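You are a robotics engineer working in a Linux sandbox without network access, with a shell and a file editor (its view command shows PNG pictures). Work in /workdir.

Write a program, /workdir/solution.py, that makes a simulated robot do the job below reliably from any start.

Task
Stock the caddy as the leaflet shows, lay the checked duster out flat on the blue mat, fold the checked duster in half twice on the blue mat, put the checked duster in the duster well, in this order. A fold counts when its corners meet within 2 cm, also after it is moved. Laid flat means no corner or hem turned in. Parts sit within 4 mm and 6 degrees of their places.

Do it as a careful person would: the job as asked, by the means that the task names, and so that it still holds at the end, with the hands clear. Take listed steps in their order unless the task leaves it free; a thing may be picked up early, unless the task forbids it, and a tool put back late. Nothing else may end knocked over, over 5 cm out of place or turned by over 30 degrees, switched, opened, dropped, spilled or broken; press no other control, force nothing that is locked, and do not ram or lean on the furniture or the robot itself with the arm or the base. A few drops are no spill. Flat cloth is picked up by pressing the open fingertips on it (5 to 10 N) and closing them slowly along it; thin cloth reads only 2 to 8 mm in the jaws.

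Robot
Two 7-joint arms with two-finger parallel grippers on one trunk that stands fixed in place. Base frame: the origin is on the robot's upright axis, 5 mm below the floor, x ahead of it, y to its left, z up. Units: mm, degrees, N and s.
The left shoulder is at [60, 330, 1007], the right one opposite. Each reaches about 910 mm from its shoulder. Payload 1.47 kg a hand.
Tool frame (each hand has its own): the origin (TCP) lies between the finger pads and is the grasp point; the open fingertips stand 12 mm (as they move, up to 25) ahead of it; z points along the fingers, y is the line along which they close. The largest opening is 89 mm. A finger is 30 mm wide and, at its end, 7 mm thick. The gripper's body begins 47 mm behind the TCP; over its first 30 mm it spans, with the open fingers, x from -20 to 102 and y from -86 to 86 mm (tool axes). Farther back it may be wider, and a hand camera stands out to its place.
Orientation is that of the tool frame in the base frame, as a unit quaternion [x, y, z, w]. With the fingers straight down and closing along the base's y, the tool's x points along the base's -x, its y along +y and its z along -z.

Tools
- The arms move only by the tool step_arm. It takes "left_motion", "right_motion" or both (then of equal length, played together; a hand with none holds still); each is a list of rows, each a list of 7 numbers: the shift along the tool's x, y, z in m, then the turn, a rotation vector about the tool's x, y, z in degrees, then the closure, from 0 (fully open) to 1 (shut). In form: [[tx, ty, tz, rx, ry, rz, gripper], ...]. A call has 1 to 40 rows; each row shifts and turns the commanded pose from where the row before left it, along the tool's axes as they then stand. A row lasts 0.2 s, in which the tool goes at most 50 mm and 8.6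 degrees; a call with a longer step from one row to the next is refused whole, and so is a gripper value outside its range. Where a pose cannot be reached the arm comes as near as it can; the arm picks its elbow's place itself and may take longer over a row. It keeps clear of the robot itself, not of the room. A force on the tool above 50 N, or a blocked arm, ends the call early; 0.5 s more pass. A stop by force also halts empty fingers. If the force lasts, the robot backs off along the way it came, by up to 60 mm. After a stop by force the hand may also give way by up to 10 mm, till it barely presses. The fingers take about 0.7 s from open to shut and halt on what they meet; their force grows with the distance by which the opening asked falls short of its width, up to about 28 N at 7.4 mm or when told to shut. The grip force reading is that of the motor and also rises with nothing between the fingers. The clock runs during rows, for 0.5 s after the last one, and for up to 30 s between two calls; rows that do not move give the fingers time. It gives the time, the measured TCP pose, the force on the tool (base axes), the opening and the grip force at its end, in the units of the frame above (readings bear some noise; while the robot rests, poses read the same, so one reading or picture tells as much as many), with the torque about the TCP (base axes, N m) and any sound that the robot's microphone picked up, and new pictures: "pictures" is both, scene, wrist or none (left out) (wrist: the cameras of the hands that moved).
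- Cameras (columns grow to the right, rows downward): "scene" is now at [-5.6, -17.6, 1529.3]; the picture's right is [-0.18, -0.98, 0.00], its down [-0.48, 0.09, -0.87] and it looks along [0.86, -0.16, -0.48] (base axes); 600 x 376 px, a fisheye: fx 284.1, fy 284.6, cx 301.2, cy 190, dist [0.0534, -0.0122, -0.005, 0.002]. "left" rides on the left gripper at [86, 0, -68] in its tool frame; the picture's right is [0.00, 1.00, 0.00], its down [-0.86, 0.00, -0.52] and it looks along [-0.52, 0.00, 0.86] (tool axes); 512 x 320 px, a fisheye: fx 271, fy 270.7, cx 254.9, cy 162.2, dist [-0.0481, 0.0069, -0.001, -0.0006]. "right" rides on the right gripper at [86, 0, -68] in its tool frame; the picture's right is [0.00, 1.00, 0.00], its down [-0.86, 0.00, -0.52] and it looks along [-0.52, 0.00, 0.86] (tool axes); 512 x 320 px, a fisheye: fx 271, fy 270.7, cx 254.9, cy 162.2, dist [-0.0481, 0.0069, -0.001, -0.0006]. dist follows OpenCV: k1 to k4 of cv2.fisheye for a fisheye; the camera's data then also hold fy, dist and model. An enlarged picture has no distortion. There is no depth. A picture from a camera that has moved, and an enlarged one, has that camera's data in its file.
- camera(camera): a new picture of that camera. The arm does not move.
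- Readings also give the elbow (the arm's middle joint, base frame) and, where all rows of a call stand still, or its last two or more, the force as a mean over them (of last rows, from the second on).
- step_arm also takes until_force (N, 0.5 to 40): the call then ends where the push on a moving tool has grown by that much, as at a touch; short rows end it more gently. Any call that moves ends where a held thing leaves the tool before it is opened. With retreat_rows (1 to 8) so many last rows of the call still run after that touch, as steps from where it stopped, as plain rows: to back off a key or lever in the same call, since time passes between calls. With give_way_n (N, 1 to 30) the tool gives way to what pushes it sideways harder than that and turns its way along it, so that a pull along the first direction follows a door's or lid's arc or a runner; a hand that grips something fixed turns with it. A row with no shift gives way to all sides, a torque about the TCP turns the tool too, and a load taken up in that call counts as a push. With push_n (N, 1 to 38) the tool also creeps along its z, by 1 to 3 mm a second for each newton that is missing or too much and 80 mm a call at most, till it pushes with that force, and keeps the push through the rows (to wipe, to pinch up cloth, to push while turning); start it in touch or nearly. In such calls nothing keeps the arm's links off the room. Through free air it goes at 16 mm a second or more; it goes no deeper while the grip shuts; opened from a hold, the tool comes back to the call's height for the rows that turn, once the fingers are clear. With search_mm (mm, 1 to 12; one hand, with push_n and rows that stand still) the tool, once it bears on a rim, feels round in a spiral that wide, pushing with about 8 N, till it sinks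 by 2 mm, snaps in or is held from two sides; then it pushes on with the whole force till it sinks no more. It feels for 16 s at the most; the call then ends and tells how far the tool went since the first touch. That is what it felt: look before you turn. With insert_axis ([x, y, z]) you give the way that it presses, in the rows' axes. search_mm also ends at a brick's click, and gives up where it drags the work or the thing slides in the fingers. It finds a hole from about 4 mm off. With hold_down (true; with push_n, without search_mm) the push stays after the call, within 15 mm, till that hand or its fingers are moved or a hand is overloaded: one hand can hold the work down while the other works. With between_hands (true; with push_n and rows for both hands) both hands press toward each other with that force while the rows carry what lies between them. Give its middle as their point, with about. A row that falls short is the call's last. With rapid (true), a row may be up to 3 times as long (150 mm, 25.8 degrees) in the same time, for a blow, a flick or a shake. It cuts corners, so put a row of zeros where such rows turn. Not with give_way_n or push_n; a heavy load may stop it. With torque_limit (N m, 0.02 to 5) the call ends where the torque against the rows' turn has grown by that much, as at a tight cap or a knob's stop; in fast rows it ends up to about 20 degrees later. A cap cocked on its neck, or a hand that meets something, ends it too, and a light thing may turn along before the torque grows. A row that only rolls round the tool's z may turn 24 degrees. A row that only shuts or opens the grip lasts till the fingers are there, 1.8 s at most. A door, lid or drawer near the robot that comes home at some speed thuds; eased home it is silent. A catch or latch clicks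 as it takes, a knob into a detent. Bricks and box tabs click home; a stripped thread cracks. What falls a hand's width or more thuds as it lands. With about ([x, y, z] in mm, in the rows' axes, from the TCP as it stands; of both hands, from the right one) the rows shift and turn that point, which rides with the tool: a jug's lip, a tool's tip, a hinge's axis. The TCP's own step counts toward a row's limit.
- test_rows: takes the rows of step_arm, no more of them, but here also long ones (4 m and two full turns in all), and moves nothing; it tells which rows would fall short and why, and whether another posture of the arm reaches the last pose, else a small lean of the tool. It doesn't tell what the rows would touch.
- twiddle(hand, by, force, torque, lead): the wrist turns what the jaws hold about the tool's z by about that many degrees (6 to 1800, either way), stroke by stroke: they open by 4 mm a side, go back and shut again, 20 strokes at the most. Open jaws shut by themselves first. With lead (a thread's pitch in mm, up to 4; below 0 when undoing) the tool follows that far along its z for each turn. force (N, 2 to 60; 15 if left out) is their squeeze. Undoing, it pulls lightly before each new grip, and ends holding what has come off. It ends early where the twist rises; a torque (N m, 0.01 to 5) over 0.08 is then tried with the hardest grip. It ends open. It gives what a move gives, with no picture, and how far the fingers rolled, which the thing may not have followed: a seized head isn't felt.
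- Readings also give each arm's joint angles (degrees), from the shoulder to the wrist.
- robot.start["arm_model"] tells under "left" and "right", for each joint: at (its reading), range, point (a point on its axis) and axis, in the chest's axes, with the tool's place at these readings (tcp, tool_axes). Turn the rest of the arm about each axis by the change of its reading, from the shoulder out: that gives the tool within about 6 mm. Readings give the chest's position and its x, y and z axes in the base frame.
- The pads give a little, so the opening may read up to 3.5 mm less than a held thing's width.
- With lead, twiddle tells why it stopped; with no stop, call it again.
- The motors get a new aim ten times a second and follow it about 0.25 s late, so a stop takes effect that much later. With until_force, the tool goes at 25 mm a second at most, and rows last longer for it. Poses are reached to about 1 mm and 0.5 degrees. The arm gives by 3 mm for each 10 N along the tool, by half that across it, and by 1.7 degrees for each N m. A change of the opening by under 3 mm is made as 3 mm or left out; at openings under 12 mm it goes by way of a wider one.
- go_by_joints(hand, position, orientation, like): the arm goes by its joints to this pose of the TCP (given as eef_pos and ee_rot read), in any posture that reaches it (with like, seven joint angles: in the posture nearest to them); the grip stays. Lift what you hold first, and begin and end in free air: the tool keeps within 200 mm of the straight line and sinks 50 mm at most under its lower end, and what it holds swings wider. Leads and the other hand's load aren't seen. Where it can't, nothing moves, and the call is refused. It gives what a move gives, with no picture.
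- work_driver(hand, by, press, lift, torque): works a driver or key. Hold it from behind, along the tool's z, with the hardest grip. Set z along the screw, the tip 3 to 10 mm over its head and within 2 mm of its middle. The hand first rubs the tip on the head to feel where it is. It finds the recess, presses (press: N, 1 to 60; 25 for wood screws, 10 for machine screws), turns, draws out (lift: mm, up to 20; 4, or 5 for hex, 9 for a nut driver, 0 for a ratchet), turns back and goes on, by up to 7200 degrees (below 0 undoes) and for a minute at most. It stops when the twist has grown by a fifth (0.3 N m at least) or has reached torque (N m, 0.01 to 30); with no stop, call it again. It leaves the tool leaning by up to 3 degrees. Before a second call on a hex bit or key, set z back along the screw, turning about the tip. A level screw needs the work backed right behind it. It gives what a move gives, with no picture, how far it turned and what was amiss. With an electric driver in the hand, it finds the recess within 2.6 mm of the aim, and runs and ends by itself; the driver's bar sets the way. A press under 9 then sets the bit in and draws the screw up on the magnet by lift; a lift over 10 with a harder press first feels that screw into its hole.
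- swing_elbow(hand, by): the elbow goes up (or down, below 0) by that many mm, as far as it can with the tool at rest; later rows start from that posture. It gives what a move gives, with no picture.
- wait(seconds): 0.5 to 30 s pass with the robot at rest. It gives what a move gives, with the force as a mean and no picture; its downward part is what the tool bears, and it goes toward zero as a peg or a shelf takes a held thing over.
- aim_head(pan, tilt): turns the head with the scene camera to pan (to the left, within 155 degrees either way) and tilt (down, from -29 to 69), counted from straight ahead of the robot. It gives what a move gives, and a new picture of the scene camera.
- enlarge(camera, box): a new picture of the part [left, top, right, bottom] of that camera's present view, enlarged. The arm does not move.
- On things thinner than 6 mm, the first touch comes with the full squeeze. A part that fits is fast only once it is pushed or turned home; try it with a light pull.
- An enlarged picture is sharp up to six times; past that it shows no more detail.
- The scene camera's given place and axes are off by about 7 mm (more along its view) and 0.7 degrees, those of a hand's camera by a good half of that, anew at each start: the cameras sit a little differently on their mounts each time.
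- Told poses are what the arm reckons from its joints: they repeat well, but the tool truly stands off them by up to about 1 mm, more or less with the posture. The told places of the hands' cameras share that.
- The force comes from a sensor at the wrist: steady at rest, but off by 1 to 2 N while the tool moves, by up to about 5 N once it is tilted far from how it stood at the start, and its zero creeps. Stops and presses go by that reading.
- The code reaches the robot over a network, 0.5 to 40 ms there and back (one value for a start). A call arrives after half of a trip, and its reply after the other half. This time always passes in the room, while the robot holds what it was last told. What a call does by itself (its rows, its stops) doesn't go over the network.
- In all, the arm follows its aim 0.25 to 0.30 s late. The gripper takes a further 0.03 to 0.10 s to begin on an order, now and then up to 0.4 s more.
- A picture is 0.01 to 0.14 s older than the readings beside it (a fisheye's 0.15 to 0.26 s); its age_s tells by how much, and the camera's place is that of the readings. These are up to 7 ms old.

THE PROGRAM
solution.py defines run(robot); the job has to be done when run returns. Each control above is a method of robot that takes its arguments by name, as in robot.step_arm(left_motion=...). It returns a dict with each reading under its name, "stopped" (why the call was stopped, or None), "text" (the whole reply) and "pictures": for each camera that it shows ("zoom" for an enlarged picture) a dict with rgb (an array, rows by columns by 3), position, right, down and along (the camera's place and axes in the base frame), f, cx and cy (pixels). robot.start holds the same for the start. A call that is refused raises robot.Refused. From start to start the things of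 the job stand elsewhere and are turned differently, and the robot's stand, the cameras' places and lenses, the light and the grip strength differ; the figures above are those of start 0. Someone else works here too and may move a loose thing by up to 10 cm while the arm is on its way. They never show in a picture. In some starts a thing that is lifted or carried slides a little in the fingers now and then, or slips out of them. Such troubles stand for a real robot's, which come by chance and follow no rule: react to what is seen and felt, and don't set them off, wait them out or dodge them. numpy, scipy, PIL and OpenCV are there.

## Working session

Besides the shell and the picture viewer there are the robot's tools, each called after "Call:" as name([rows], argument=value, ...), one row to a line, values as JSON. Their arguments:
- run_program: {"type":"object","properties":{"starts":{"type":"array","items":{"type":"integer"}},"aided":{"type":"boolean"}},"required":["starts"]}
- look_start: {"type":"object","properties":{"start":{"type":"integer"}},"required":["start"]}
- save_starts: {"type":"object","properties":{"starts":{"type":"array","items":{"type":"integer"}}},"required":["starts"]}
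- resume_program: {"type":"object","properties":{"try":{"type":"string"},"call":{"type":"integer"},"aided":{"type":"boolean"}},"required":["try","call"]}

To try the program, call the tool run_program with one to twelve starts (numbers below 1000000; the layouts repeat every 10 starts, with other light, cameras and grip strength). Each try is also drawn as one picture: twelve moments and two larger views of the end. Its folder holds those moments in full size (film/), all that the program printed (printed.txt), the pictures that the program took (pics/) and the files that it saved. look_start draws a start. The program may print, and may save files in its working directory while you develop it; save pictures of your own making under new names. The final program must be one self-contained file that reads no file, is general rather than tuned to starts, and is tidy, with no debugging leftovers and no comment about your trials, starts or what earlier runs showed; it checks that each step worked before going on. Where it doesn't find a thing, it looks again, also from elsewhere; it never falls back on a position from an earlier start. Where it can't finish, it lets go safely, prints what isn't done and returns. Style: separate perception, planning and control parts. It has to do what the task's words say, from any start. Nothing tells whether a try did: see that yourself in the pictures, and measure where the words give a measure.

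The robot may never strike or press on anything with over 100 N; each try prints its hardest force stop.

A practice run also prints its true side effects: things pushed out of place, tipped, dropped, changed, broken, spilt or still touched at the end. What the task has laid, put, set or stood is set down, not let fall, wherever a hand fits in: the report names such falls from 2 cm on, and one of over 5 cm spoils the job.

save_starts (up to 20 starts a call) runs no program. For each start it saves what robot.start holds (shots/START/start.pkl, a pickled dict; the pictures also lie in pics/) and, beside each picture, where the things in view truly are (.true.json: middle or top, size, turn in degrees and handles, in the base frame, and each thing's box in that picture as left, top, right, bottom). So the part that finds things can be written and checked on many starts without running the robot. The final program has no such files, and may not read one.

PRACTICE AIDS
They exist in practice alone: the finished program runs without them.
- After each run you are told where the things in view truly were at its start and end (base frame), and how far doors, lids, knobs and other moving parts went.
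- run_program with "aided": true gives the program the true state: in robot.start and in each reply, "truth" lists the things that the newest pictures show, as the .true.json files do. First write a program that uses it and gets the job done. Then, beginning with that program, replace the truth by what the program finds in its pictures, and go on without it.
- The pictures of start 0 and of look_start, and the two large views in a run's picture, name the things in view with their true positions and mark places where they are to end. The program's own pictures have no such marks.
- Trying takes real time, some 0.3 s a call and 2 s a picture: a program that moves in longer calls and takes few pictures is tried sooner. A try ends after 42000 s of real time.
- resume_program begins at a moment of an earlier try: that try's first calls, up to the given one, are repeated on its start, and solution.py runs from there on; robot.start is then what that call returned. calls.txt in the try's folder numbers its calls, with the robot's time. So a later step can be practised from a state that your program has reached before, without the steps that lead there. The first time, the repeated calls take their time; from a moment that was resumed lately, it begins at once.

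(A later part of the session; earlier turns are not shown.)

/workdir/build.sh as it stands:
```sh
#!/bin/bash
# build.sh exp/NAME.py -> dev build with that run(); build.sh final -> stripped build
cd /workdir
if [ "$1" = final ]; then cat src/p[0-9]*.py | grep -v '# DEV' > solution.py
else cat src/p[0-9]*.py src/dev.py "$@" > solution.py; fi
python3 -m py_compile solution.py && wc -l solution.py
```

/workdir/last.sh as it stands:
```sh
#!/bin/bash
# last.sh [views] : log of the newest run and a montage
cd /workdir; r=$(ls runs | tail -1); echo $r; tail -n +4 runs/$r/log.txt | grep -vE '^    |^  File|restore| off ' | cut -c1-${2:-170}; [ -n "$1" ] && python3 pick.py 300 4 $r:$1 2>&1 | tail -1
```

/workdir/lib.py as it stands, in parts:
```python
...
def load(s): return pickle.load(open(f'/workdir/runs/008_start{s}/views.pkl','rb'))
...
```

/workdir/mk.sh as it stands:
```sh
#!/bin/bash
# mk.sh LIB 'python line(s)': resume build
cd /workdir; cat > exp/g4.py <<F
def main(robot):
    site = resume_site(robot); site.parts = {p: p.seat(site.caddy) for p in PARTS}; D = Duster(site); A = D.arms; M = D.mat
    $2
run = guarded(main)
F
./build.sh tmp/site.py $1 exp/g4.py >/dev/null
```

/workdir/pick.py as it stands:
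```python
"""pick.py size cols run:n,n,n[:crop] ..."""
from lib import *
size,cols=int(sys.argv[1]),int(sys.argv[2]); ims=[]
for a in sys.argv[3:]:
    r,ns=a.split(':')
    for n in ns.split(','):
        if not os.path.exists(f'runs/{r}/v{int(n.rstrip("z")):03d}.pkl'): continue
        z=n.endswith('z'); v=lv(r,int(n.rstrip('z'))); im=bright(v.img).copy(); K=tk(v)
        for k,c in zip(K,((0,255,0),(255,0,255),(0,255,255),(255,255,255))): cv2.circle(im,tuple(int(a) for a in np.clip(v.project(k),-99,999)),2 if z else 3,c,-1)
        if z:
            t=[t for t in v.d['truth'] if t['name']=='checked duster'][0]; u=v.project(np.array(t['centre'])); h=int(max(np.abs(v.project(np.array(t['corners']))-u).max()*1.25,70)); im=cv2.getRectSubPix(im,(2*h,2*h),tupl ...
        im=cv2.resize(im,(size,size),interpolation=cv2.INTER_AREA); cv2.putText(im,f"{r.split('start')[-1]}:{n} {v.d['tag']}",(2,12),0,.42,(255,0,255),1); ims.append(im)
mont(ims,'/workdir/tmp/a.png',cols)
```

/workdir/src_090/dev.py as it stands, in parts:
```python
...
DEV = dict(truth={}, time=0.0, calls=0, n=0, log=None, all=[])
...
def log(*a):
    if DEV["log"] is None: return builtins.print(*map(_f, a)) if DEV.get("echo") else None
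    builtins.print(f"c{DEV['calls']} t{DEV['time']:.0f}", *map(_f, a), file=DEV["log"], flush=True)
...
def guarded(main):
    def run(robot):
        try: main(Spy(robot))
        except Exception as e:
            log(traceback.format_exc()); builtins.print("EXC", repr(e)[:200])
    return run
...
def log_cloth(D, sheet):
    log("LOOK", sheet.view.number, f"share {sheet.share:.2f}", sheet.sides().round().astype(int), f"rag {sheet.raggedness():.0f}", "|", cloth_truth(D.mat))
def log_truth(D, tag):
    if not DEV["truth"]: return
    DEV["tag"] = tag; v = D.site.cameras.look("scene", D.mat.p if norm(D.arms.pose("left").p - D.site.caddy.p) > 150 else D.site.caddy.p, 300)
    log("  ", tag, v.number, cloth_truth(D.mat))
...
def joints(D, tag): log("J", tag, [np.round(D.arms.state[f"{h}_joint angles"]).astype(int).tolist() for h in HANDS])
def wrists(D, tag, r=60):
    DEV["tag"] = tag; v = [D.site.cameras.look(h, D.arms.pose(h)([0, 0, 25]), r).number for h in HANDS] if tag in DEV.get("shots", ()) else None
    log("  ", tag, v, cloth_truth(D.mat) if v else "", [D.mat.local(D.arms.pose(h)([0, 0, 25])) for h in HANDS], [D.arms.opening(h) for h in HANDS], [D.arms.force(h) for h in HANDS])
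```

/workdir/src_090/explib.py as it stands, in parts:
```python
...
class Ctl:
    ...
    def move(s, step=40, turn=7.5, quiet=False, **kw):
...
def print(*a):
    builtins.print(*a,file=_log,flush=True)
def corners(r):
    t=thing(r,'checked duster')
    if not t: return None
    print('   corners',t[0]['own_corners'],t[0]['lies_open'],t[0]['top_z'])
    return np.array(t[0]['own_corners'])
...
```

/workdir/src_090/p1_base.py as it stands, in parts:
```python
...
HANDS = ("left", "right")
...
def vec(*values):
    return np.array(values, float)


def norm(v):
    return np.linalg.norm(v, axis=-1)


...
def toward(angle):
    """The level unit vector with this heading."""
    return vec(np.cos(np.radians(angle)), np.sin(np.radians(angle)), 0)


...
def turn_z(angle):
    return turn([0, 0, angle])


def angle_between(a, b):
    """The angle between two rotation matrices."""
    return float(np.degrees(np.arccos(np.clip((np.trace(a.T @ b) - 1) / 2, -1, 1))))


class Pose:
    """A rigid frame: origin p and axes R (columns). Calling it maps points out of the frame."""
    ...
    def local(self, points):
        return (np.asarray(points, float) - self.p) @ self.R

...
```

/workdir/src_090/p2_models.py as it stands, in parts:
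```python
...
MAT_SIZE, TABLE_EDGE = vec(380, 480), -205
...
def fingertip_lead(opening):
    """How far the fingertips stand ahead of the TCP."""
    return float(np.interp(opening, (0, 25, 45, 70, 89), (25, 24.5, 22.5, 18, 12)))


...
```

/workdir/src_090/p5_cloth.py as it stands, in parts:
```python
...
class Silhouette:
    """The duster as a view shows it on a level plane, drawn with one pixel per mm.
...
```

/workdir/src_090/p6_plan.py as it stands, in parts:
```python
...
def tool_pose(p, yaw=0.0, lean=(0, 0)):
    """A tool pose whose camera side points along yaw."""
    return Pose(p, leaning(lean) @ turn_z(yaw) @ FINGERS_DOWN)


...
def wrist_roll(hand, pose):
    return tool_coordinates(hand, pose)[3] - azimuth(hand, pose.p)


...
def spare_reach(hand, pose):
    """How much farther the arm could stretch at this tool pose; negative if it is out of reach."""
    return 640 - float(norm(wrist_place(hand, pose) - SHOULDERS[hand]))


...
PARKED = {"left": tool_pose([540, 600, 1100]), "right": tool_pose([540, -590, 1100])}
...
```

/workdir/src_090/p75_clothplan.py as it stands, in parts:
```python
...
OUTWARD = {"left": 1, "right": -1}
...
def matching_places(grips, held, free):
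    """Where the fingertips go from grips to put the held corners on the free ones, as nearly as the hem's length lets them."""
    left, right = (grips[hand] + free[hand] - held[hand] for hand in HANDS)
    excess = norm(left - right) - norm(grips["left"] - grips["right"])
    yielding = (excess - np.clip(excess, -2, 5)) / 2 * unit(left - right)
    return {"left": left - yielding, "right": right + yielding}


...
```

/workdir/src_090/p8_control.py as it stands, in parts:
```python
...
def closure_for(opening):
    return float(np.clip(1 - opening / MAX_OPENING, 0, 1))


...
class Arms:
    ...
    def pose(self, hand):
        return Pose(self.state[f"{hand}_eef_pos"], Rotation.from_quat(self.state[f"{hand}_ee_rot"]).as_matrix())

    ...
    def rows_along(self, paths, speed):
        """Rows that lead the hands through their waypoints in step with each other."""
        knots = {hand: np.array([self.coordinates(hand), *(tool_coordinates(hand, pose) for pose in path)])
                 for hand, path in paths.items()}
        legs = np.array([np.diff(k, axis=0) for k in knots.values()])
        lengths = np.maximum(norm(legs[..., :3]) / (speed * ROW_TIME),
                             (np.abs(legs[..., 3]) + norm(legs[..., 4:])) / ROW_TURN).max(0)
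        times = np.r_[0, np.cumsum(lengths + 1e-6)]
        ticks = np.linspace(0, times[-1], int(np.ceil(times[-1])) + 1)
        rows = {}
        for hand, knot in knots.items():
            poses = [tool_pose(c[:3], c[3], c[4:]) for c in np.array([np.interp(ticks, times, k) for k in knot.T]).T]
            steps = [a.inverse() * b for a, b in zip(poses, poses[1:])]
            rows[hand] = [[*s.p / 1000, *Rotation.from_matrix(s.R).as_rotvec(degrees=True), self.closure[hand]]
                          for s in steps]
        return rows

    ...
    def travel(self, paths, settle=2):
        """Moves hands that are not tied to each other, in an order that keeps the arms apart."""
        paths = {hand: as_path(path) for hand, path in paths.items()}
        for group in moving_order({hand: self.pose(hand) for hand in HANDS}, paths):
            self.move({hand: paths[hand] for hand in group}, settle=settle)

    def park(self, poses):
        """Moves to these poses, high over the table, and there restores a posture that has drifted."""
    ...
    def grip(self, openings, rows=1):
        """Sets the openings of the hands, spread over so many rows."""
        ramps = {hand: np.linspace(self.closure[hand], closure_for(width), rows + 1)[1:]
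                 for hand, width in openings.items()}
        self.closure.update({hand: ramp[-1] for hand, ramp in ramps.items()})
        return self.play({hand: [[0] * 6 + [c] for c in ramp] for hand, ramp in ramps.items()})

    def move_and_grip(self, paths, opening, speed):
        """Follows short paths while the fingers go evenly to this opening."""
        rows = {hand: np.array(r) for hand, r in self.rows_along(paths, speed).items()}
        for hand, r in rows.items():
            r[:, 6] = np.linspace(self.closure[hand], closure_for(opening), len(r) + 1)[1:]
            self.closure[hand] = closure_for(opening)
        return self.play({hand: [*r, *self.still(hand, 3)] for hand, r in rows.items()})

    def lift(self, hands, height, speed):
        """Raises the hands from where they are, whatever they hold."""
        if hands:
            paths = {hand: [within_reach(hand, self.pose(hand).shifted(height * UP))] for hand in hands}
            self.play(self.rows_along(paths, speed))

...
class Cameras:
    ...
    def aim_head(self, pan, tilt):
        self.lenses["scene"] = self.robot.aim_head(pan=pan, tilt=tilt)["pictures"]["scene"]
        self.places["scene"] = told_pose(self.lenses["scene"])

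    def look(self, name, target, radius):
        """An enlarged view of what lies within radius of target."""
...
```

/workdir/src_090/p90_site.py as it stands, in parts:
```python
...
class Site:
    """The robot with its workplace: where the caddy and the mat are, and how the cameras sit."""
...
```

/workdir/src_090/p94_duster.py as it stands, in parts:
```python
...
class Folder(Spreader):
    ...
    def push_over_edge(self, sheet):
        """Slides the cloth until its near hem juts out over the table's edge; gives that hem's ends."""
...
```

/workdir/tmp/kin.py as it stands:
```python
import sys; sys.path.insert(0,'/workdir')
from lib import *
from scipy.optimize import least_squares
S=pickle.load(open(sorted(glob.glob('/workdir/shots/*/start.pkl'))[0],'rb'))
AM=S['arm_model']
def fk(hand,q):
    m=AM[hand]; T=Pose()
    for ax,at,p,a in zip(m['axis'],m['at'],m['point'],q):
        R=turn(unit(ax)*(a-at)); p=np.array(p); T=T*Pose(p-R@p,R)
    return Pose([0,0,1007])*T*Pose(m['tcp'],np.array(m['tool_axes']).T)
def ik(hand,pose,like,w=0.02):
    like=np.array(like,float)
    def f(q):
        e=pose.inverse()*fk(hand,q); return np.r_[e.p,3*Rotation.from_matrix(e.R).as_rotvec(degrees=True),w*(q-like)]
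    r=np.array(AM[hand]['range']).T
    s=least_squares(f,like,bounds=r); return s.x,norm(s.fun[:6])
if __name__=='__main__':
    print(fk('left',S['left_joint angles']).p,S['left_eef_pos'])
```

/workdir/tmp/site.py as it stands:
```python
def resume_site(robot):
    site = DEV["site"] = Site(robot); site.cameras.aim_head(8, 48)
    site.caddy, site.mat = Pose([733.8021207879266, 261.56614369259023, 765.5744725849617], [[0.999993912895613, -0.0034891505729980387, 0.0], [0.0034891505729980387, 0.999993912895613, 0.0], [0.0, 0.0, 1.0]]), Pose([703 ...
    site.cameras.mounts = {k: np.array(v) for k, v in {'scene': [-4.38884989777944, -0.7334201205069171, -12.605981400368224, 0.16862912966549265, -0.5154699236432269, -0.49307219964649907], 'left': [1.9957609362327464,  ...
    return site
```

```bash
cd /workdir && cat > tmp/sk.py <<'E'
import sys; sys.path.insert(0,'/workdir/tmp')
from kin import *
print(AM['left']['range'])
MATS=[(723,-257,1),(673,-255,-5),(699,-234,2),(691,-229,2),(705,-169,0),(699,-124,5),(711,-302,2),(719,-102,5),(684,-297,0),(714,-64,4)]
def side_pose(hand,mat,tip,roll,lean=56,toe=0):
    o=OUTWARD[hand]; way=mat.yaw-o*(90-toe)
    R=tool_pose(mat.p,way-o*(90-roll),lean*toward(way)).R
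    return Pose(mat(tip)-R@[0,0,25],R)
if __name__=='__main__':
  for k in (6,1,4,9):
    x,y,a=MATS[k]; mat=Pose([x,y,750],turn_z(a))
    for w,yl in ((288,np.clip(144-y,100,200)),(144,np.clip(72-y,0,200))):
      print('layout',k,'w',w,'left hem',yl)
      for hand,yy in (('left',yl-20),('right',yl-w+20)):
        q=[0,20,0,90,0,70,-100]
        for xx,z,roll in ((-225,0,0),(-225,100,60),(-150,140,90),(-80,70,135),(-10,14,180),(62,14,180)):
            P=side_pose(hand,mat,[xx,yy,z],roll); q,e=ik(hand,P,q)
            print('  ',hand[0],xx,roll,np.round(q).astype(int),round(e),'spare',round(spare_reach(hand,P)),'wr',round(wrist_roll(hand,P)))
E
python3 tmp/sk.py | awk 'NR<=27 || NR>=80'
```

```text
[[-175.0, 175.0], [-116.0, 118.0], [-175.0, 175.0], [-3.0, 181.0], [-175.0, 175.0], [-95.0, 178.0], [-175.0, 175.0]]
layout 6 w 288 left hem 200
   l -225 0 [ -22   73   57  119  -39   -4 -139] 0 spare 216 wr -132
   l -225 60 [-27  58  69 126  -7   1 -96] 0 spare 233 wr -72
   l -150 90 [-24  55  68 110   6  15 -75] 0 spare 170 wr -47
   l -80 135 [-12  62  55  92  18  22 -45] 0 spare 106 wr -5
   l -10 180 [ 1 73 43 65 24 34 -6] 0 spare 37 wr 36
   l 62 180 [12 93 55 23  1 50  5] 13 spare -29 wr 33
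   r -225 0 [ -98  104   83  111  -50   79 -175] 0 spare 185 wr -169
   r -225 60 [ -98   84   85  114  -30   75 -118] 0 spare 191 wr 131
   r -150 90 [-83  76  84  98 -20  76 -91] 0 spare 127 wr 99
   r -80 135 [-66  76  70  80 -14  75 -55] 0 spare 70 wr 53
   r -10 180 [-43  85  60  45  -9  84 -17] 0 spare 4 wr 7
   r 62 180 [-29  90  52  23   0  84 -18] 29 spare -61 wr 7
layout 6 w 144 left hem 200
   l -225 0 [ -22   73   57  119  -39   -4 -139] 0 spare 216 wr -132
   l -225 60 [-27  58  69 126  -7   1 -96] 0 spare 233 wr -72
   l -150 90 [-24  55  68 110   6  15 -75] 0 spare 170 wr -47
   l -80 135 [-12  62  55  92  18  22 -45] 0 spare 106 wr -5
   l -10 180 [ 1 73 43 65 24 34 -6] 0 spare 37 wr 36
   l 62 180 [12 93 55 23  1 50  5] 13 spare -29 wr 33
   r -225 0 [ -87   84   70  128  -37   47 -175] 0 spare 253 wr 172
   r -225 60 [ -89   64   80  132  -11   48 -123] 0 spare 263 wr 112
   r -150 90 [-75  58  77 115   0  54 -96] 0 spare 190 wr 83
   r -80 135 [-56  61  60  98   6  55 -60] 0 spare 124 wr 39
   r -10 180 [-38  70  48  73  11  62 -19] 0 spare 52 wr -5
   r 62 180 [-18  91  52  23   2  82 -13] 5 spare -18 wr -5
layout 9 w 288 left hem 200
   l -225 0 [ -68   74   64  138  -33   15 -165] 0 spare 299 wr -149
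   l -225 60 [ -74   58   81  143   -3   20 -115] 0 spare 314 wr -89
   l -150 90 [-65  52  79 127   9  30 -91] 0 spare 239 wr -63
   l -80 135 [-47  56  61 110  17  34 -58] 0 spare 169 wr -21
   l -10 180 [-31  64  47  87  23  42 -19] 0 spare 93 wr 21
   l 62 180 [-19  75  43  58  18  55 -12] 0 spare 22 wr 19
   r -225 0 [ -72   78   67  129  -29   35 -175] 0 spare 252 wr 164
   r -225 60 [ -75   59   78  132   -2   38 -124] 0 spare 263 wr 104
   r -150 90 [-62  53  74 115   8  47 -97] 0 spare 188 wr 76
   r -80 135 [-43  59  57  96  13  49 -60] 0 spare 119 wr 33
   r -10 180 [-26  70  44  70  17  58 -18] 0 spare 45 wr -11
   r 62 180 [-10  91  53  23   2  75  -9] 10 spare -26 wr -10
layout 9 w 144 left hem 136
   l -225 0 [ -55   74   62  135  -38    7 -155] 0 spare 286 wr -143
   l -225 60 [ -61   59   78  141   -7   12 -108] 0 spare 302 wr -83
   l -150 90 [-55  54  77 125   6  24 -84] 0 spare 229 wr -58
   l -80 135 [-39  58  61 107  16  28 -53] 0 spare 160 wr -16
   l -10 180 [-24  66  47  85  23  37 -15] 0 spare 85 wr 26
   l 62 180 [-12  78  43  54  18  52  -9] 0 spare 15 wr 24
   r -225 0 [ -59   75   65  130  -24   22 -173] 0 spare 257 wr 155
   r -225 60 [ -63   56   77  134    4   27 -123] 0 spare 270 wr 95
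   r -150 90 [-52  51  72 116  13  38 -96] 0 spare 194 wr 68
   r -80 135 [-34  57  55  97  19  42 -59] 0 spare 124 wr 25
   r -10 180 [-18  69  42  71  22  52 -17] 0 spare 48 wr -18
   r 62 180 [-3 91 53 23  3 70 -6] 8 spare -23 wr -16
```

```bash
cd /workdir && cat > exp/sg0.py <<'E'
def side_pose(hand,mat,tip,roll,toe=0,lean=56,opening=0):
    o=OUTWARD[hand]; way=mat.yaw-o*(90-toe)
    R=tool_pose(mat.p,way-o*(90-roll),lean*toward(way)).R
    return Pose(mat(tip)-R@[0,0,25],R)
def main(robot):
    site = DEV["site"] = Site(robot); A = site.arms
    MATS=[(723,-257,1),(673,-255,-5),(699,-234,2),(691,-229,2),(705,-169,0),(699,-124,5),(711,-302,2),(719,-102,5),(684,-297,0),(714,-64,4)]
    for k,w in ((6,288),(6,144),(1,288),(9,288),(9,144),(5,144)):
        x,y,a=MATS[k]; mat=Pose([x,y,750+90],turn_z(a)); yl=np.clip(w/2-y,100,200)
        A.park(PARKED); log("layout",k,w,yl)
        try:
            for xx,z,roll,toe in ((-225,120,90,15),(-225,-100,0,15),(-300,0,45,12),(-200,50,90,0),(-110,20,135,-5),(-60,10,180,-10)):
                P={h: side_pose(h,mat,[xx,yy,z],roll,toe) for h,yy in (("left",yl-25),("right",yl-w+25))}
                A.move(P,speed=150)
                log("  ",xx,roll,[np.round(A.state[f"{h}_joint angles"]).astype(int).tolist() for h in HANDS],[round(norm(A.pose(h).p-P[h].p)) for h in HANDS],[round(angle_between(A.pose(h).R,P[h].R)) for h in HANDS])
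        except Trouble as e: log("T",e)
        A.lift(HANDS,100,150)
run = guarded(main)
E
./build.sh exp/sg0.py
```

```text
2644 solution.py
```

Call:
run_program(starts=[6], aided=true)

```text
start 6: the program ran to its end; ended at 172 s after 52 calls; force stops 0; side effects: none; picture: runs/091_start6/film.png
truly, at the start (base frame, mm): chalk carton middle [547.0, 401.0, 787.0], turned -88.0 degrees; chalk carton middle [550.0, 313.0, 787.0], turned -88.0 degrees; chalk carton middle [553.0, 225.0, 787.0], turned -88.0 degrees; chalk carton middle [556.0, 137.0, 787.0], turned -88.0 degrees; board rubber middle [547.0, 33.0, 762.0], turned -35.0 degrees; chalk holder middle [715.0, -28.0, 796.0], turned -88.0 degrees; checked duster middle [699.0, -289.0, 749.0], its own corners [[682.0, -230.0, 734.0], [615.0, -273.0, 743.0], [727.0, -416.0, 734.0], [758.0, -246.0, 736.0]], 30% lying open; blue mat top [711.0, -302.0, 733.0], turned -88.0 degrees; duster well top [730.0, 128.0, 749.0], turned -88.0 degrees; caddy kit board middle [679.0, 197.0, 751.0], turned -88.0 degrees; blackboard caddy middle [727.0, 199.0, 762.0], turned -88.0 degrees
truly, at the end (base frame, mm): chalk carton middle [547.0, 401.0, 787.0], turned -88.0 degrees; chalk carton middle [550.0, 313.0, 787.0], turned -88.0 degrees; chalk carton middle [553.0, 225.0, 787.0], turned -88.0 degrees; chalk carton middle [556.0, 137.0, 787.0], turned -88.0 degrees; board rubber middle [547.0, 33.0, 762.0], turned -35.0 degrees; chalk holder middle [715.0, -28.0, 796.0], turned -88.0 degrees; checked duster middle [699.0, -289.0, 749.0], its own corners [[682.0, -230.0, 734.0], [615.0, -273.0, 743.0], [727.0, -416.0, 734.0], [758.0, -246.0, 736.0]], 30% lying open; blue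 mat top [711.0, -302.0, 733.0], turned -88.0 degrees; duster well top [730.0, 128.0, 749.0], turned -88.0 degrees; caddy kit board middle [679.0, 197.0, 751.0], turned -88.0 degrees; blackboard caddy middle [727.0, 199.0, 762.0], turned -88.0 degrees; school t-shirt middle [970.0, 152.0, 768.0], its own corners (two of the hem, then the upper outer ends) [[889.0, 154.0, 735.0], [964.0, 175.0, 734.0], [990.0, 54.0, 734.0], [907.0, 223.0, 736.0]], the middle of its top edge [1064.0, 102.0, 735.0], 17% lying open
```

```bash
cd /workdir && r=$(ls runs | tail -1); echo $r; cut -d' ' -f3- runs/$r/log.txt | cut -c1-330
```

```text
091_start6
   restore right [ 106.  -25. -117.   76.  -22.   92.  -14.] [-28.  15.  -1.  76.   0.  89. -28.] None
layout 6 288 200.00
   off left [ 474.  -115.1  974.   -73.    16.4  -53.6] 3.57 0.15 258.07 [29.70 8.60 15.30 120.90 92.60 21.40 -111.30] []
   -225 90 [[30 9 15 121 93 21 -111] [-37 4 3 122 51 85 -131]] [4 1] [0 0]
   -225 0 [[115 109 -79 126 168 87 -175] [-105 88 71 125 -41 52 -175]] [1 1] [0 0]
   off left [ 400.1 -117.5  854.  -121.    13.5  -54.3] 56.92 19.76 307.49 [120.30 93.50 -81.60 133.80 154.60 86.70 -157.70] [left hand out of reach, approached as far as the arm can: row 4 (row 4: the arm would meet the robot's body; short by 16.0 mm and 5.0 degrees)]
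T the left hand fell short of its aim
   off left [ 540.  600. 1100.    0.    0.    0.] 3.34 0.34 56.08 [15.80 63.50 -113.80 68.70 70.80 119.90 -64.20] []
   restore left [  16.   64. -114.   69.   71.  120.  -64.] [-29.  16.  -0.  75.  -0.  89. -29.] None
   restore right [-74.  25.  62.  76. -22.  92. -15.] [-29.  15.   1.  76.   0.  89. -29.] None
layout 6 144 200.00
   -225 90 [[15 9 32 121 91 19 -111] [-21 -8 6 137 62 71 -125]] [1 1] [0 0]
   -225 0 [[115 109 -79 126 168 88 -175] [90 -79 -116 140 -41 26 -166]] [2 1] [0 0]
   off left [ 400.1 -117.5  854.  -121.    13.5  -54.3] 57.46 19.83 307.49 [120.40 93.80 -81.50 133.70 154.80 86.80 -157.70] [left hand out of reach, approached as far as the arm can: row 4 (row 4: the arm would meet the robot's body; short by 15.0 mm and 5.0 degrees)]
T the left hand fell short of its aim
   restore left [  16.   64. -114.   69.   71.  120.  -64.] [-28.  16.  -1.  75.   0.  89. -30.] None
   restore right [ 107.  -25. -118.   76.  -22.   92.  -15.] [-28.  15.  -1.  77.   0.  89. -28.] None
layout 1 288 200.00
   -225 90 [[9 -1 24 132 85 37 -114] [-24 -15 -4 144 58 74 -126]] [2 1] [0 0]
   -225 0 [[-32 71 62 136 2 -17 -177] [68 -85 -116 145 -53 34 -162]] [2 1] [0 0]
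   -300 45 [[-44 55 81 152 14 -15 -127] [46 -73 -96 162 -31 44 -126]] [0 1] [0 0]
   -200 90 [[-38 44 74 124 30 22 -99] [76 -63 -92 134 -9 54 -91]] [0 1] [0 0]
   -110 135 [[-17 49 51 98 31 40 -59] [101 -57 -109 112 1 59 -58]] [1 1] [0 0]
   -60 180 [[-4 56 38 76 32 55 -16] [119 -56 -123 92 9 70 -21]] [1 1] [0 0]
   restore right [ 110.  -22. -125.   76.  -18.   90.  -17.] [-28.  15.  -0.  76.  -0.  89. -29.] None
layout 9 288 200.00
   -225 90 [[-17 -15 27 144 82 53 -117] [-12 -7 12 136 69 62 -121]] [1 3] [0 1]
   -225 0 [[119 -68 -120 148 -9 -13 -177] [108 -73 -118 140 -29 11 -169]] [2 1] [0 0]
   -300 45 [[98 -55 -90 166 15 -6 -136] [87 -61 -97 157 -12 19 -128]] [1 2] [0 0]
   -200 90 [[108 -42 -96 137 28 28 -103] [108 -53 -99 127 6 42 -95]] [0 1] [0 0]
   -110 135 [[135 -44 -122 111 29 43 -65] [134 -54 -120 100 13 55 -60]] [1 1] [0 0]
   -60 180 [[149 -49 -135 93 30 55 -22] [150 -60 -132 75 16 70 -18]] [0 1] [0 1]
   restore left [ 125.  -19. -147.   74.  -10.   90.  -23.] [-29.  16.  -0.  75.   0.  89. -30.] None
   restore right [ 123.  -18. -144.   76.  -10.   89.  -22.] [-28.  15.  -0.  76.   0.  89. -29.] None
layout 9 144 136.00
   -225 90 [[4 -9 19 140 87 40 -115] [-3 -6 16 136 76 53 -118]] [3 2] [0 0]
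   -225 0 [[135 -66 -124 144 -18 -21 -159] [124 -70 -120 140 -22 -3 -167]] [1 0] [0 0]
   -300 45 [[118 -54 -98 161 5 -17 -122] [105 -56 -97 158 0 3 -129]] [1 0] [0 0]
   -200 90 [[120 -47 -98 135 20 19 -94] [119 -49 -101 128 13 33 -95]] [0 1] [0 0]
   -110 135 [[142 -48 -120 110 26 36 -59] [144 -52 -122 100 19 48 -59]] [1 1] [0 0]
   -60 180 [[156 -51 -134 91 29 50 -18] [159 -58 -136 78 22 62 -17]] [1 1] [0 0]
   restore left [ 126.  -18. -148.   74.  -10.   90.  -23.] [-28.  16.  -1.  75.   0.  89. -29.] None
   restore right [ 126.  -17. -148.   76.   -8.   89.  -23.] [-28.  15.  -1.  76.   0.  89. -28.] None
layout 5 144 196.00
   -225 90 [[5 -14 20 144 90 39 -114] [-2 -10 14 140 76 54 -118]] [2 2] [0 0]
   -225 0 [[136 -65 -125 148 -17 -26 -160] [122 -70 -121 143 -25 -2 -166]] [1 1] [0 0]
   -300 45 [[120 -53 -98 165 3 -24 -118] [100 -57 -96 162 -4 4 -127]] [1 0] [0 0]
   -200 90 [[117 -48 -94 140 18 14 -91] [115 -51 -98 132 11 33 -94]] [1 1] [0 0]
   -110 135 [[138 -46 -116 116 28 32 -59] [140 -51 -120 105 18 47 -59]] [1 1] [0 0]
   -60 180 [[152 -48 -131 98 31 46 -19] [156 -55 -133 84 22 60 -18]] [1 1] [0 0]
```

```bash
cd /workdir
python3 - <<'E'
p='/workdir/src/p8_control.py'; s=open(p).read()
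s=s.replace('''                 for hand, path in paths.items()}
        legs =''','''                 for hand, path in paths.items()}
        for knot in knots.values():
            knot[:, 3] = np.unwrap(knot[:, 3], 305, period=360)
        legs =''')
open(p,'w').write(s)
E
cat > mksite.py <<'E'
import sys,glob,pickle,numpy as np
S={}
for run in [r for a in sys.argv[1:] for r in sorted(glob.glob('/workdir/runs/'+a))]:
    m={};w={}
    for f in sorted(glob.glob(f'{run}/v*.pkl')):
        d=pickle.load(open(f,'rb')); w[d['name']]=np.array(d['white']).tolist(); m={k:np.array(v).tolist() for k,v in d['mounts'].items()}
        if d['name']=='scene': key=tuple(np.round(d['picture']['position'],2).tolist())
    S[key]=([a.tolist() for a in d['caddy']],[a.tolist() for a in d['mat']],m,w,run[-11:])
open('/workdir/tmp/site.py','w').write(f'''def resume_site(robot):
    site = DEV["site"] = Site(robot); site.cameras.aim_head(8, 48); S = {S}
    c, m, mo, w, name = S[min(S, key=lambda k: norm(site.cameras.places["scene"].p - k))]; log("site", name)
    site.caddy, site.mat = Pose(*c), Pose(*m)
    site.cameras.mounts = {{k: np.array(v) for k, v in mo.items()}}; site.cameras.whites = {{k: np.array(v) for k, v in w.items()}}
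    return site
''')
print(list(S))
E
python3 mksite.py 074_start54 '090*'
cat > exp/sg.py <<'E'
def side_pose(hand, mat, tip, roll=0, lean=56, opening=0):
    o = OUTWARD[hand]; way = mat.yaw - o * (90 - 9 * np.cos(np.radians(roll)))
    R = tool_pose(mat.p, way + o * (90 + roll), lean * toward(way)).R
    return Pose(mat(tip) - R @ [0, -np.sign(R[2, 1]) * opening / 2, fingertip_lead(opening)], R)
def side_paths(mat, places, stations, opening=0):
    return {h: [side_pose(h, mat, p + vec(x, OUTWARD[h] * y, z), *more, opening=opening) for x, y, z, *more in stations] for h, p in places.items()}
def sfold(D, sheet, layers, depth=27):
    A, M = D.arms, D.mat
    held = D.push_over_edge(sheet)
    grips = {h: vec(TABLE_EDGE - 18, held[h][1] - OUTWARD[h] * depth, 0) for h in HANDS}
    A.closure.update(dict.fromkeys(HANDS, closure_for(44)))
    A.travel(side_paths(M, grips, [(0, 70, 160)], 44), settle=0); joints(D, "above")
    A.move(side_paths(M, grips, [(-6, 50, 40), (-6, 50, -26), (0, 0, -26)], 44), speed=80); joints(D, "low"); wrists(D, "under")
    A.move(side_paths(M, grips, [(0, 0, 3)], 44), speed=30, settle=1); wrists(D, "scooped")
    A.move_and_grip(side_paths(M, grips, [(0, 0, 3)]), 0, 12); wrists(D, "shut")
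    lanes = {h: g * [0, 1, 0] for h, g in grips.items()}
    A.move(side_paths(M, lanes, [(-228, 0, 25, 10), (-285, 0, 70, 35)]), speed=80, loaded=True); joints(D, "pulled")
    DEV["tag"] = "pulled"; S = Silhouette(D.site.cameras.look("scene", M.p, 300), M * Pose([-50, -4, 0]), (100, 250)); log_cloth(D, S)
    free = {"left": M.local(S.corners[2].p), "right": M.local(S.corners[1].p)}; log("free", free)
    mirror = lambda free: matching_places(grips, {h: held[h] + [2 * (grips[h][0] - held[h][0]), 0, 0] for h in HANDS}, free)
    places = mirror(free)
    for st in ([(-200, 0, 115, 65), (-135, 0, DEV.get("top", 148), 95)], [(-70, 0, 100, 130)], [(-20, 0, 50, 160)]):
        A.move(side_paths(M, places, st), speed=80, loaded=True); log_truth(D, "arc")
    joints(D, "aim"); DEV["tag"] = "aim"
    for h in HANDS:
        v = D.site.cameras.look(h, M(free[h]), 70)
        S = Silhouette(v, M * Pose(free[h] - [10, 10 * OUTWARD[h], 0]), (45, 45)); free[h] = M.local(S.corners[2 if h == "left" else 1].p)
    log("free", v.number, free); places = mirror(free)
    A.move(side_paths(M, places, [(-4, 0, 28, 172), (0, 0, 16, 180, 54)]), speed=60, loaded=True); wrists(D, "down"); log_truth(D, "down"); joints(D, "down")
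    A.grip(dict.fromkeys(HANDS, 14)); log_truth(D, "open")
    A.move(side_paths(M, places, [(0, 45, 28, 180, 54)]), speed=60); log_truth(D, "out")
    A.move(side_paths(M, places, [(-20, 60, 100, 160), (-40, 80, 200, 110)]))
    return D.look()
E
./mk.sh exp/sg.py 'DEV["shots"]=("under","scooped","down"); s=sfold(D,D.look(),1); record(D,"F1",s); s=D.turn_left(s,M([-35,np.clip(-60-M.p[1],0,130),0])); record(D,"TURNED",s); s=sfold(D,s,2); record(D,"F2",s)'
```

```text
[(-18.5, 11.8, 1498.9), (-18.8, 11.6, 1498.6), (-18.7, 11.6, 1498.7), (-18.5, 11.7, 1498.9), (-18.6, 11.7, 1498.8), (-18.6, 11.8, 1498.7), (-18.6, 11.9, 1498.8), (-18.6, 11.6, 1498.8), (-18.7, 11.5, 1498.8), (-18.7, 11.8, 1498.8), (-18.7, 11.5, 1498.9)]
```

Call:
resume_program(try="074_start54", call=260, aided=true)

```text
start 54: the program ran to its end; ended at 674 s after 94 calls; force stops 0; side effects: none; picture: runs/092_start54/film.png
truly, at the start (base frame, mm): chalk carton middle [520.0, 564.0, 801.0], turned 79.0 degrees; chalk carton middle [561.0, 451.0, 801.0], turned -90.0 degrees; chalk carton middle [553.0, 174.0, 801.0], turned 165.0 degrees; chalk carton middle [562.0, 275.0, 801.0], turned -90.0 degrees; board rubber middle [626.0, 75.0, 776.0], turned 177.0 degrees; chalk holder middle [716.0, 105.0, 810.0], turned -90.0 degrees; checked duster middle [763.0, -196.0, 764.0], its own corners [[747.0, -144.0, 748.0], [671.0, -176.0, 763.0], [808.0, -312.0, 748.0], [799.0, -149.0, 753.0]], 29% lying open; blue mat top [705.0, -169.0, 747.0], turned -90.0 degrees; duster well top [735.0, 260.0, 763.0], turned -90.0 degrees; caddy kit board middle [687.0, 331.0, 765.0], turned -90.0 degrees; blackboard caddy middle [735.0, 331.0, 776.0], turned -90.0 degrees
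truly, at the end (base frame, mm): chalk carton middle [758.0, 513.0, 806.0], turned 90.0 degrees; chalk carton middle [654.0, 513.0, 806.0], turned -90.0 degrees; chalk carton middle [811.0, 513.0, 806.0], turned -90.0 degrees; chalk carton middle [706.0, 513.0, 806.0], turned -90.0 degrees; board rubber middle [780.0, 436.0, 781.0], turned -90.0 degrees; chalk holder middle [667.0, 435.0, 817.0], turned -77.0 degrees; checked duster middle [616.0, -46.0, 751.0], its own corners [[685.0, 20.0, 754.0], [678.0, 22.0, 748.0], [678.0, 17.0, 748.0], [687.0, 17.0, 754.0]], 25% lying open; blue mat top [705.0, -169.0, 747.0], turned -90.0 degrees; duster well top [735.0, 299.0, 763.0], turned -90.0 degrees; caddy kit board middle [687.0, 369.0, 765.0], turned -90.0 degrees; blackboard caddy middle [735.0, 370.0, 776.0], turned -90.0 degrees
```

```bash
cd /workdir && ./last.sh 2,3,4,5,6,7,8,9,10,11,12,13,14,15,17,18z 230
```

```text
092_start54
c6 t542 foot 190.00 115 215.00
c8 t544 LOOK 2 share 1.05 [293 292 300 290] rag 7 | [[-180,178,-2],[-158,-101,3],[123,-84,1],[110,203,-1]] open 0.97 top 6
c14 t558 slid [[left 0.00 [0.6 0.  3. ]] [right 0.00 [ 1.5 -0.8  2.5]]]
c18 t563 LOOK 3 share 0.99 [272 293 279 290] rag 3 | [[-218,177,-7],[-223,-100,-5],[62,-108,2],[73,178,-1]] open 0.96 top 5
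c19 t566 J above [[2 -2 14 137 80 50 -34] [-23 3 -2 129 54 78 -44]]
c20 t570 J low [[7 32 20 126 104 36 -66] [-19 27 6 132 71 57 -65]]
c22 t570    under [4 5] [[-218,177,-7],[-223,-100,-5],[62,-108,2],[73,178,-1]] open 0.96 top 5 [[-221.9  141.4   -8.5] [-221.8  -66.1   -9.3]] [43.90 43.90] [[-0.2  0.4 -0.1] [ 0.6 -0.8  0.2]]
c25 t572    scooped [6 7] [[-214,173,18],[-219,-93,20],[62,-108,2],[73,178,-1]] open 0.97 top 20 [[-220.7  141.6   20.4] [-220.4  -65.8   20.4]] [43.90 43.90] [[-0.1 -0.1 -0.1] [ 0.8 -0.4  0.1]]
c26 t575    shut None  [[-222.7  156.2    2.3] [-222.5  -79.3    3.2]] [1.70 2.00] [[-0.1 -0.1  0.1] [ 0.8 -0.4  0.1]]
c27 t577 J pulled [[4 10 25 142 103 39 -23] [-20 6 2 146 64 65 -25]]
c28 t577 LOOK 8 share 0.49 [132 286 139 295] rag 3 | [[-278,181,75],[-284,-100,80],[-24,-109,2],[-13,174,-1]] open 0.91 top 80
c28 t577 free {left:[-11.1 177.2   0. ] right:[ -18.1 -109.     0. ]}
c30 t580    arc 9 [[-149,177,148],[-154,-105,155],[-23,-110,2],[-17,174,-1]] open 0.51 top 155
c32 t583    arc 10 [[-90,176,104],[-90,-104,108],[-23,-110,2],[-17,175,-1]] open 0.49 top 108
c34 t585    arc 11 [[-42,174,59],[-41,-103,60],[-23,-110,2],[-17,175,-1]] open 0.49 top 60
c34 t585 J aim [[8 55 8 73 58 62 131] [-10 54 -3 72 53 85 118]]
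c36 t585 free 13 {left:[ -9.8 171.7   0. ] right:[ -22.5 -109.3    0. ]}
c39 t587    down [14 15] [[-22,168,30],[-26,-105,28],[-23,-110,2],[-16,175,-1]] open 0.49 top 30 [[-10.6 147.9  16.3] [-23.7 -86.4  15.5]] [1.70 2.00] [[-0.3 -0.2 -0.1] [ 0.7 -0.8  0.5]]
c40 t587    down 16 [[-22,168,30],[-26,-105,28],[-23,-110,2],[-16,175,-1]] open 0.49 top 30
c40 t587 J down [[11 64 5 61 57 64 154] [-9 61 -5 64 54 85 139]]
c42 t588    open 17 [[-23,169,24],[-25,-107,22],[-23,-110,2],[-16,175,-1]] open 0.49 top 25
c44 t590    out 18 [[-14,170,-1],[-19,-111,-2],[-22,-110,-1],[-16,175,-2]] open 0.49 top 8
c47 t598 LOOK 19 share 0.54 [144 294 154 297] rag 5 | [[-14,170,-1],[-19,-111,-2],[-22,-110,-1],[-16,175,-2]] open 0.49 top 8
c47 t598 RESULT F1 5.00 
c52 t613 slid [[right 0.00 [ 0.2 -1.6  3.8]]]
c56 t620 LOOK 20 share 0.52 [289 138 305 146] rag 4 | [[-169,187,-1],[109,170,-2],[110,165,-1],[-174,184,-2]] open 0.49 top 7
c56 t620 RESULT TURNED 6.00 
c61 t632 slid [[right 0.00 [ 0.8 -1.2  2.4]]]
c65 t638 LOOK 21 share 0.49 [277 140 284 145] rag 3 | [[-215,186,-3],[65,188,-2],[66,183,-1],[-220,183,-6]] open 0.49 top 8
c66 t641 J above [[1 -2 15 137 80 50 -34] [-16 -3 13 138 68 63 -37]]
c67 t645 J low [[8 32 18 126 105 38 -66] [-13 29 24 133 89 42 -66]]
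c69 t645    under [22 23] [[-215,186,-3],[65,188,-2],[66,183,-1],[-220,183,-6]] open 0.49 top 8 [[-221.3  146.7   -8.7] [-220.5   82.6   -8.2]] [43.60 43.90] [[-0.2 -0.2  0.1] [ 0.6 -0.8  0.4]]
c72 t647    scooped [24 25] [[-214,181,20],[65,188,-2],[66,183,-1],[-217,179,18]] open 0.5 top 20 [[-220.5  146.9   20.1] [-220.2   82.5   19.8]] [43.60 43.90] [[-0.6 -0.1 -0.8] [ 0.7 -0.7 -0.1]]
c73 t650    shut None  [[-222.4  159.     2.9] [-223.6   69.6    3.3]] [2.30 2.30] [[-0.3 -2.7 -0.2] [0.6 2.  0.3]]
c74 t652 J pulled [[6 10 23 142 102 40 -22] [-15 5 25 149 86 51 -22]]
c75 t652 LOOK 26 share 0.23 [132 143 138 140] rag 2 | [[-280,185,79],[-27,190,-2],[-26,185,-1],[-283,181,79]] open 0.46 top 81
c75 t652 free {left:[-12.  193.3   0. ] right:[-18.6  50.7   0. ]}
c77 t655    arc 27 [[-151,193,152],[-25,189,-2],[-25,185,-1],[-152,187,155]] open 0.25 top 156
c79 t658    arc 28 [[-92,193,106],[-25,189,-2],[-25,185,-1],[-88,187,109]] open 0.26 top 109
c81 t660    arc 29 [[-45,192,61],[-25,189,-2],[-25,185,-1],[-38,186,62]] open 0.25 top 62
c81 t660 J aim [[8 55 6 73 59 65 130] [-4 51 11 80 52 68 126]]
c83 t660 free 31 {left:[-13.7 189.9   0. ] right:[-21.3  42.2   0. ]}
c86 t662    down [32 33] [[-29,184,32],[-25,189,-2],[-25,185,-1],[-20,180,31]] open 0.25 top 32 [[-16.8 159.8  15.7] [-23.2  71.1  16.1]] [2.60 2.60] [[-0.6 -5.8 -0.2] [1.  5.7 0. ]]
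c87 t662    down 34 [[-29,184,32],[-25,189,-2],[-25,185,-1],[-20,180,31]] open 0.25 top 32
c87 t662 J down [[10 63 4 64 58 66 152] [-1 58 7 72 52 69 146]]
c89 t664    open 35 [[-28,183,26],[-25,189,-2],[-25,185,-1],[-22,177,29]] open 0.25 top 29
c91 t666    out 36 [[-18,188,4],[-25,190,-2],[-25,185,-2],[-16,185,4]] open 0.25 top 19
c94 t674 LOOK 37 share 0.26 [148 145 148 143] rag 4 | [[-18,188,4],[-25,190,-2],[-25,185,-2],[-16,185,4]] open 0.25 top 19
c94 t674 RESULT F2 12.00 
```

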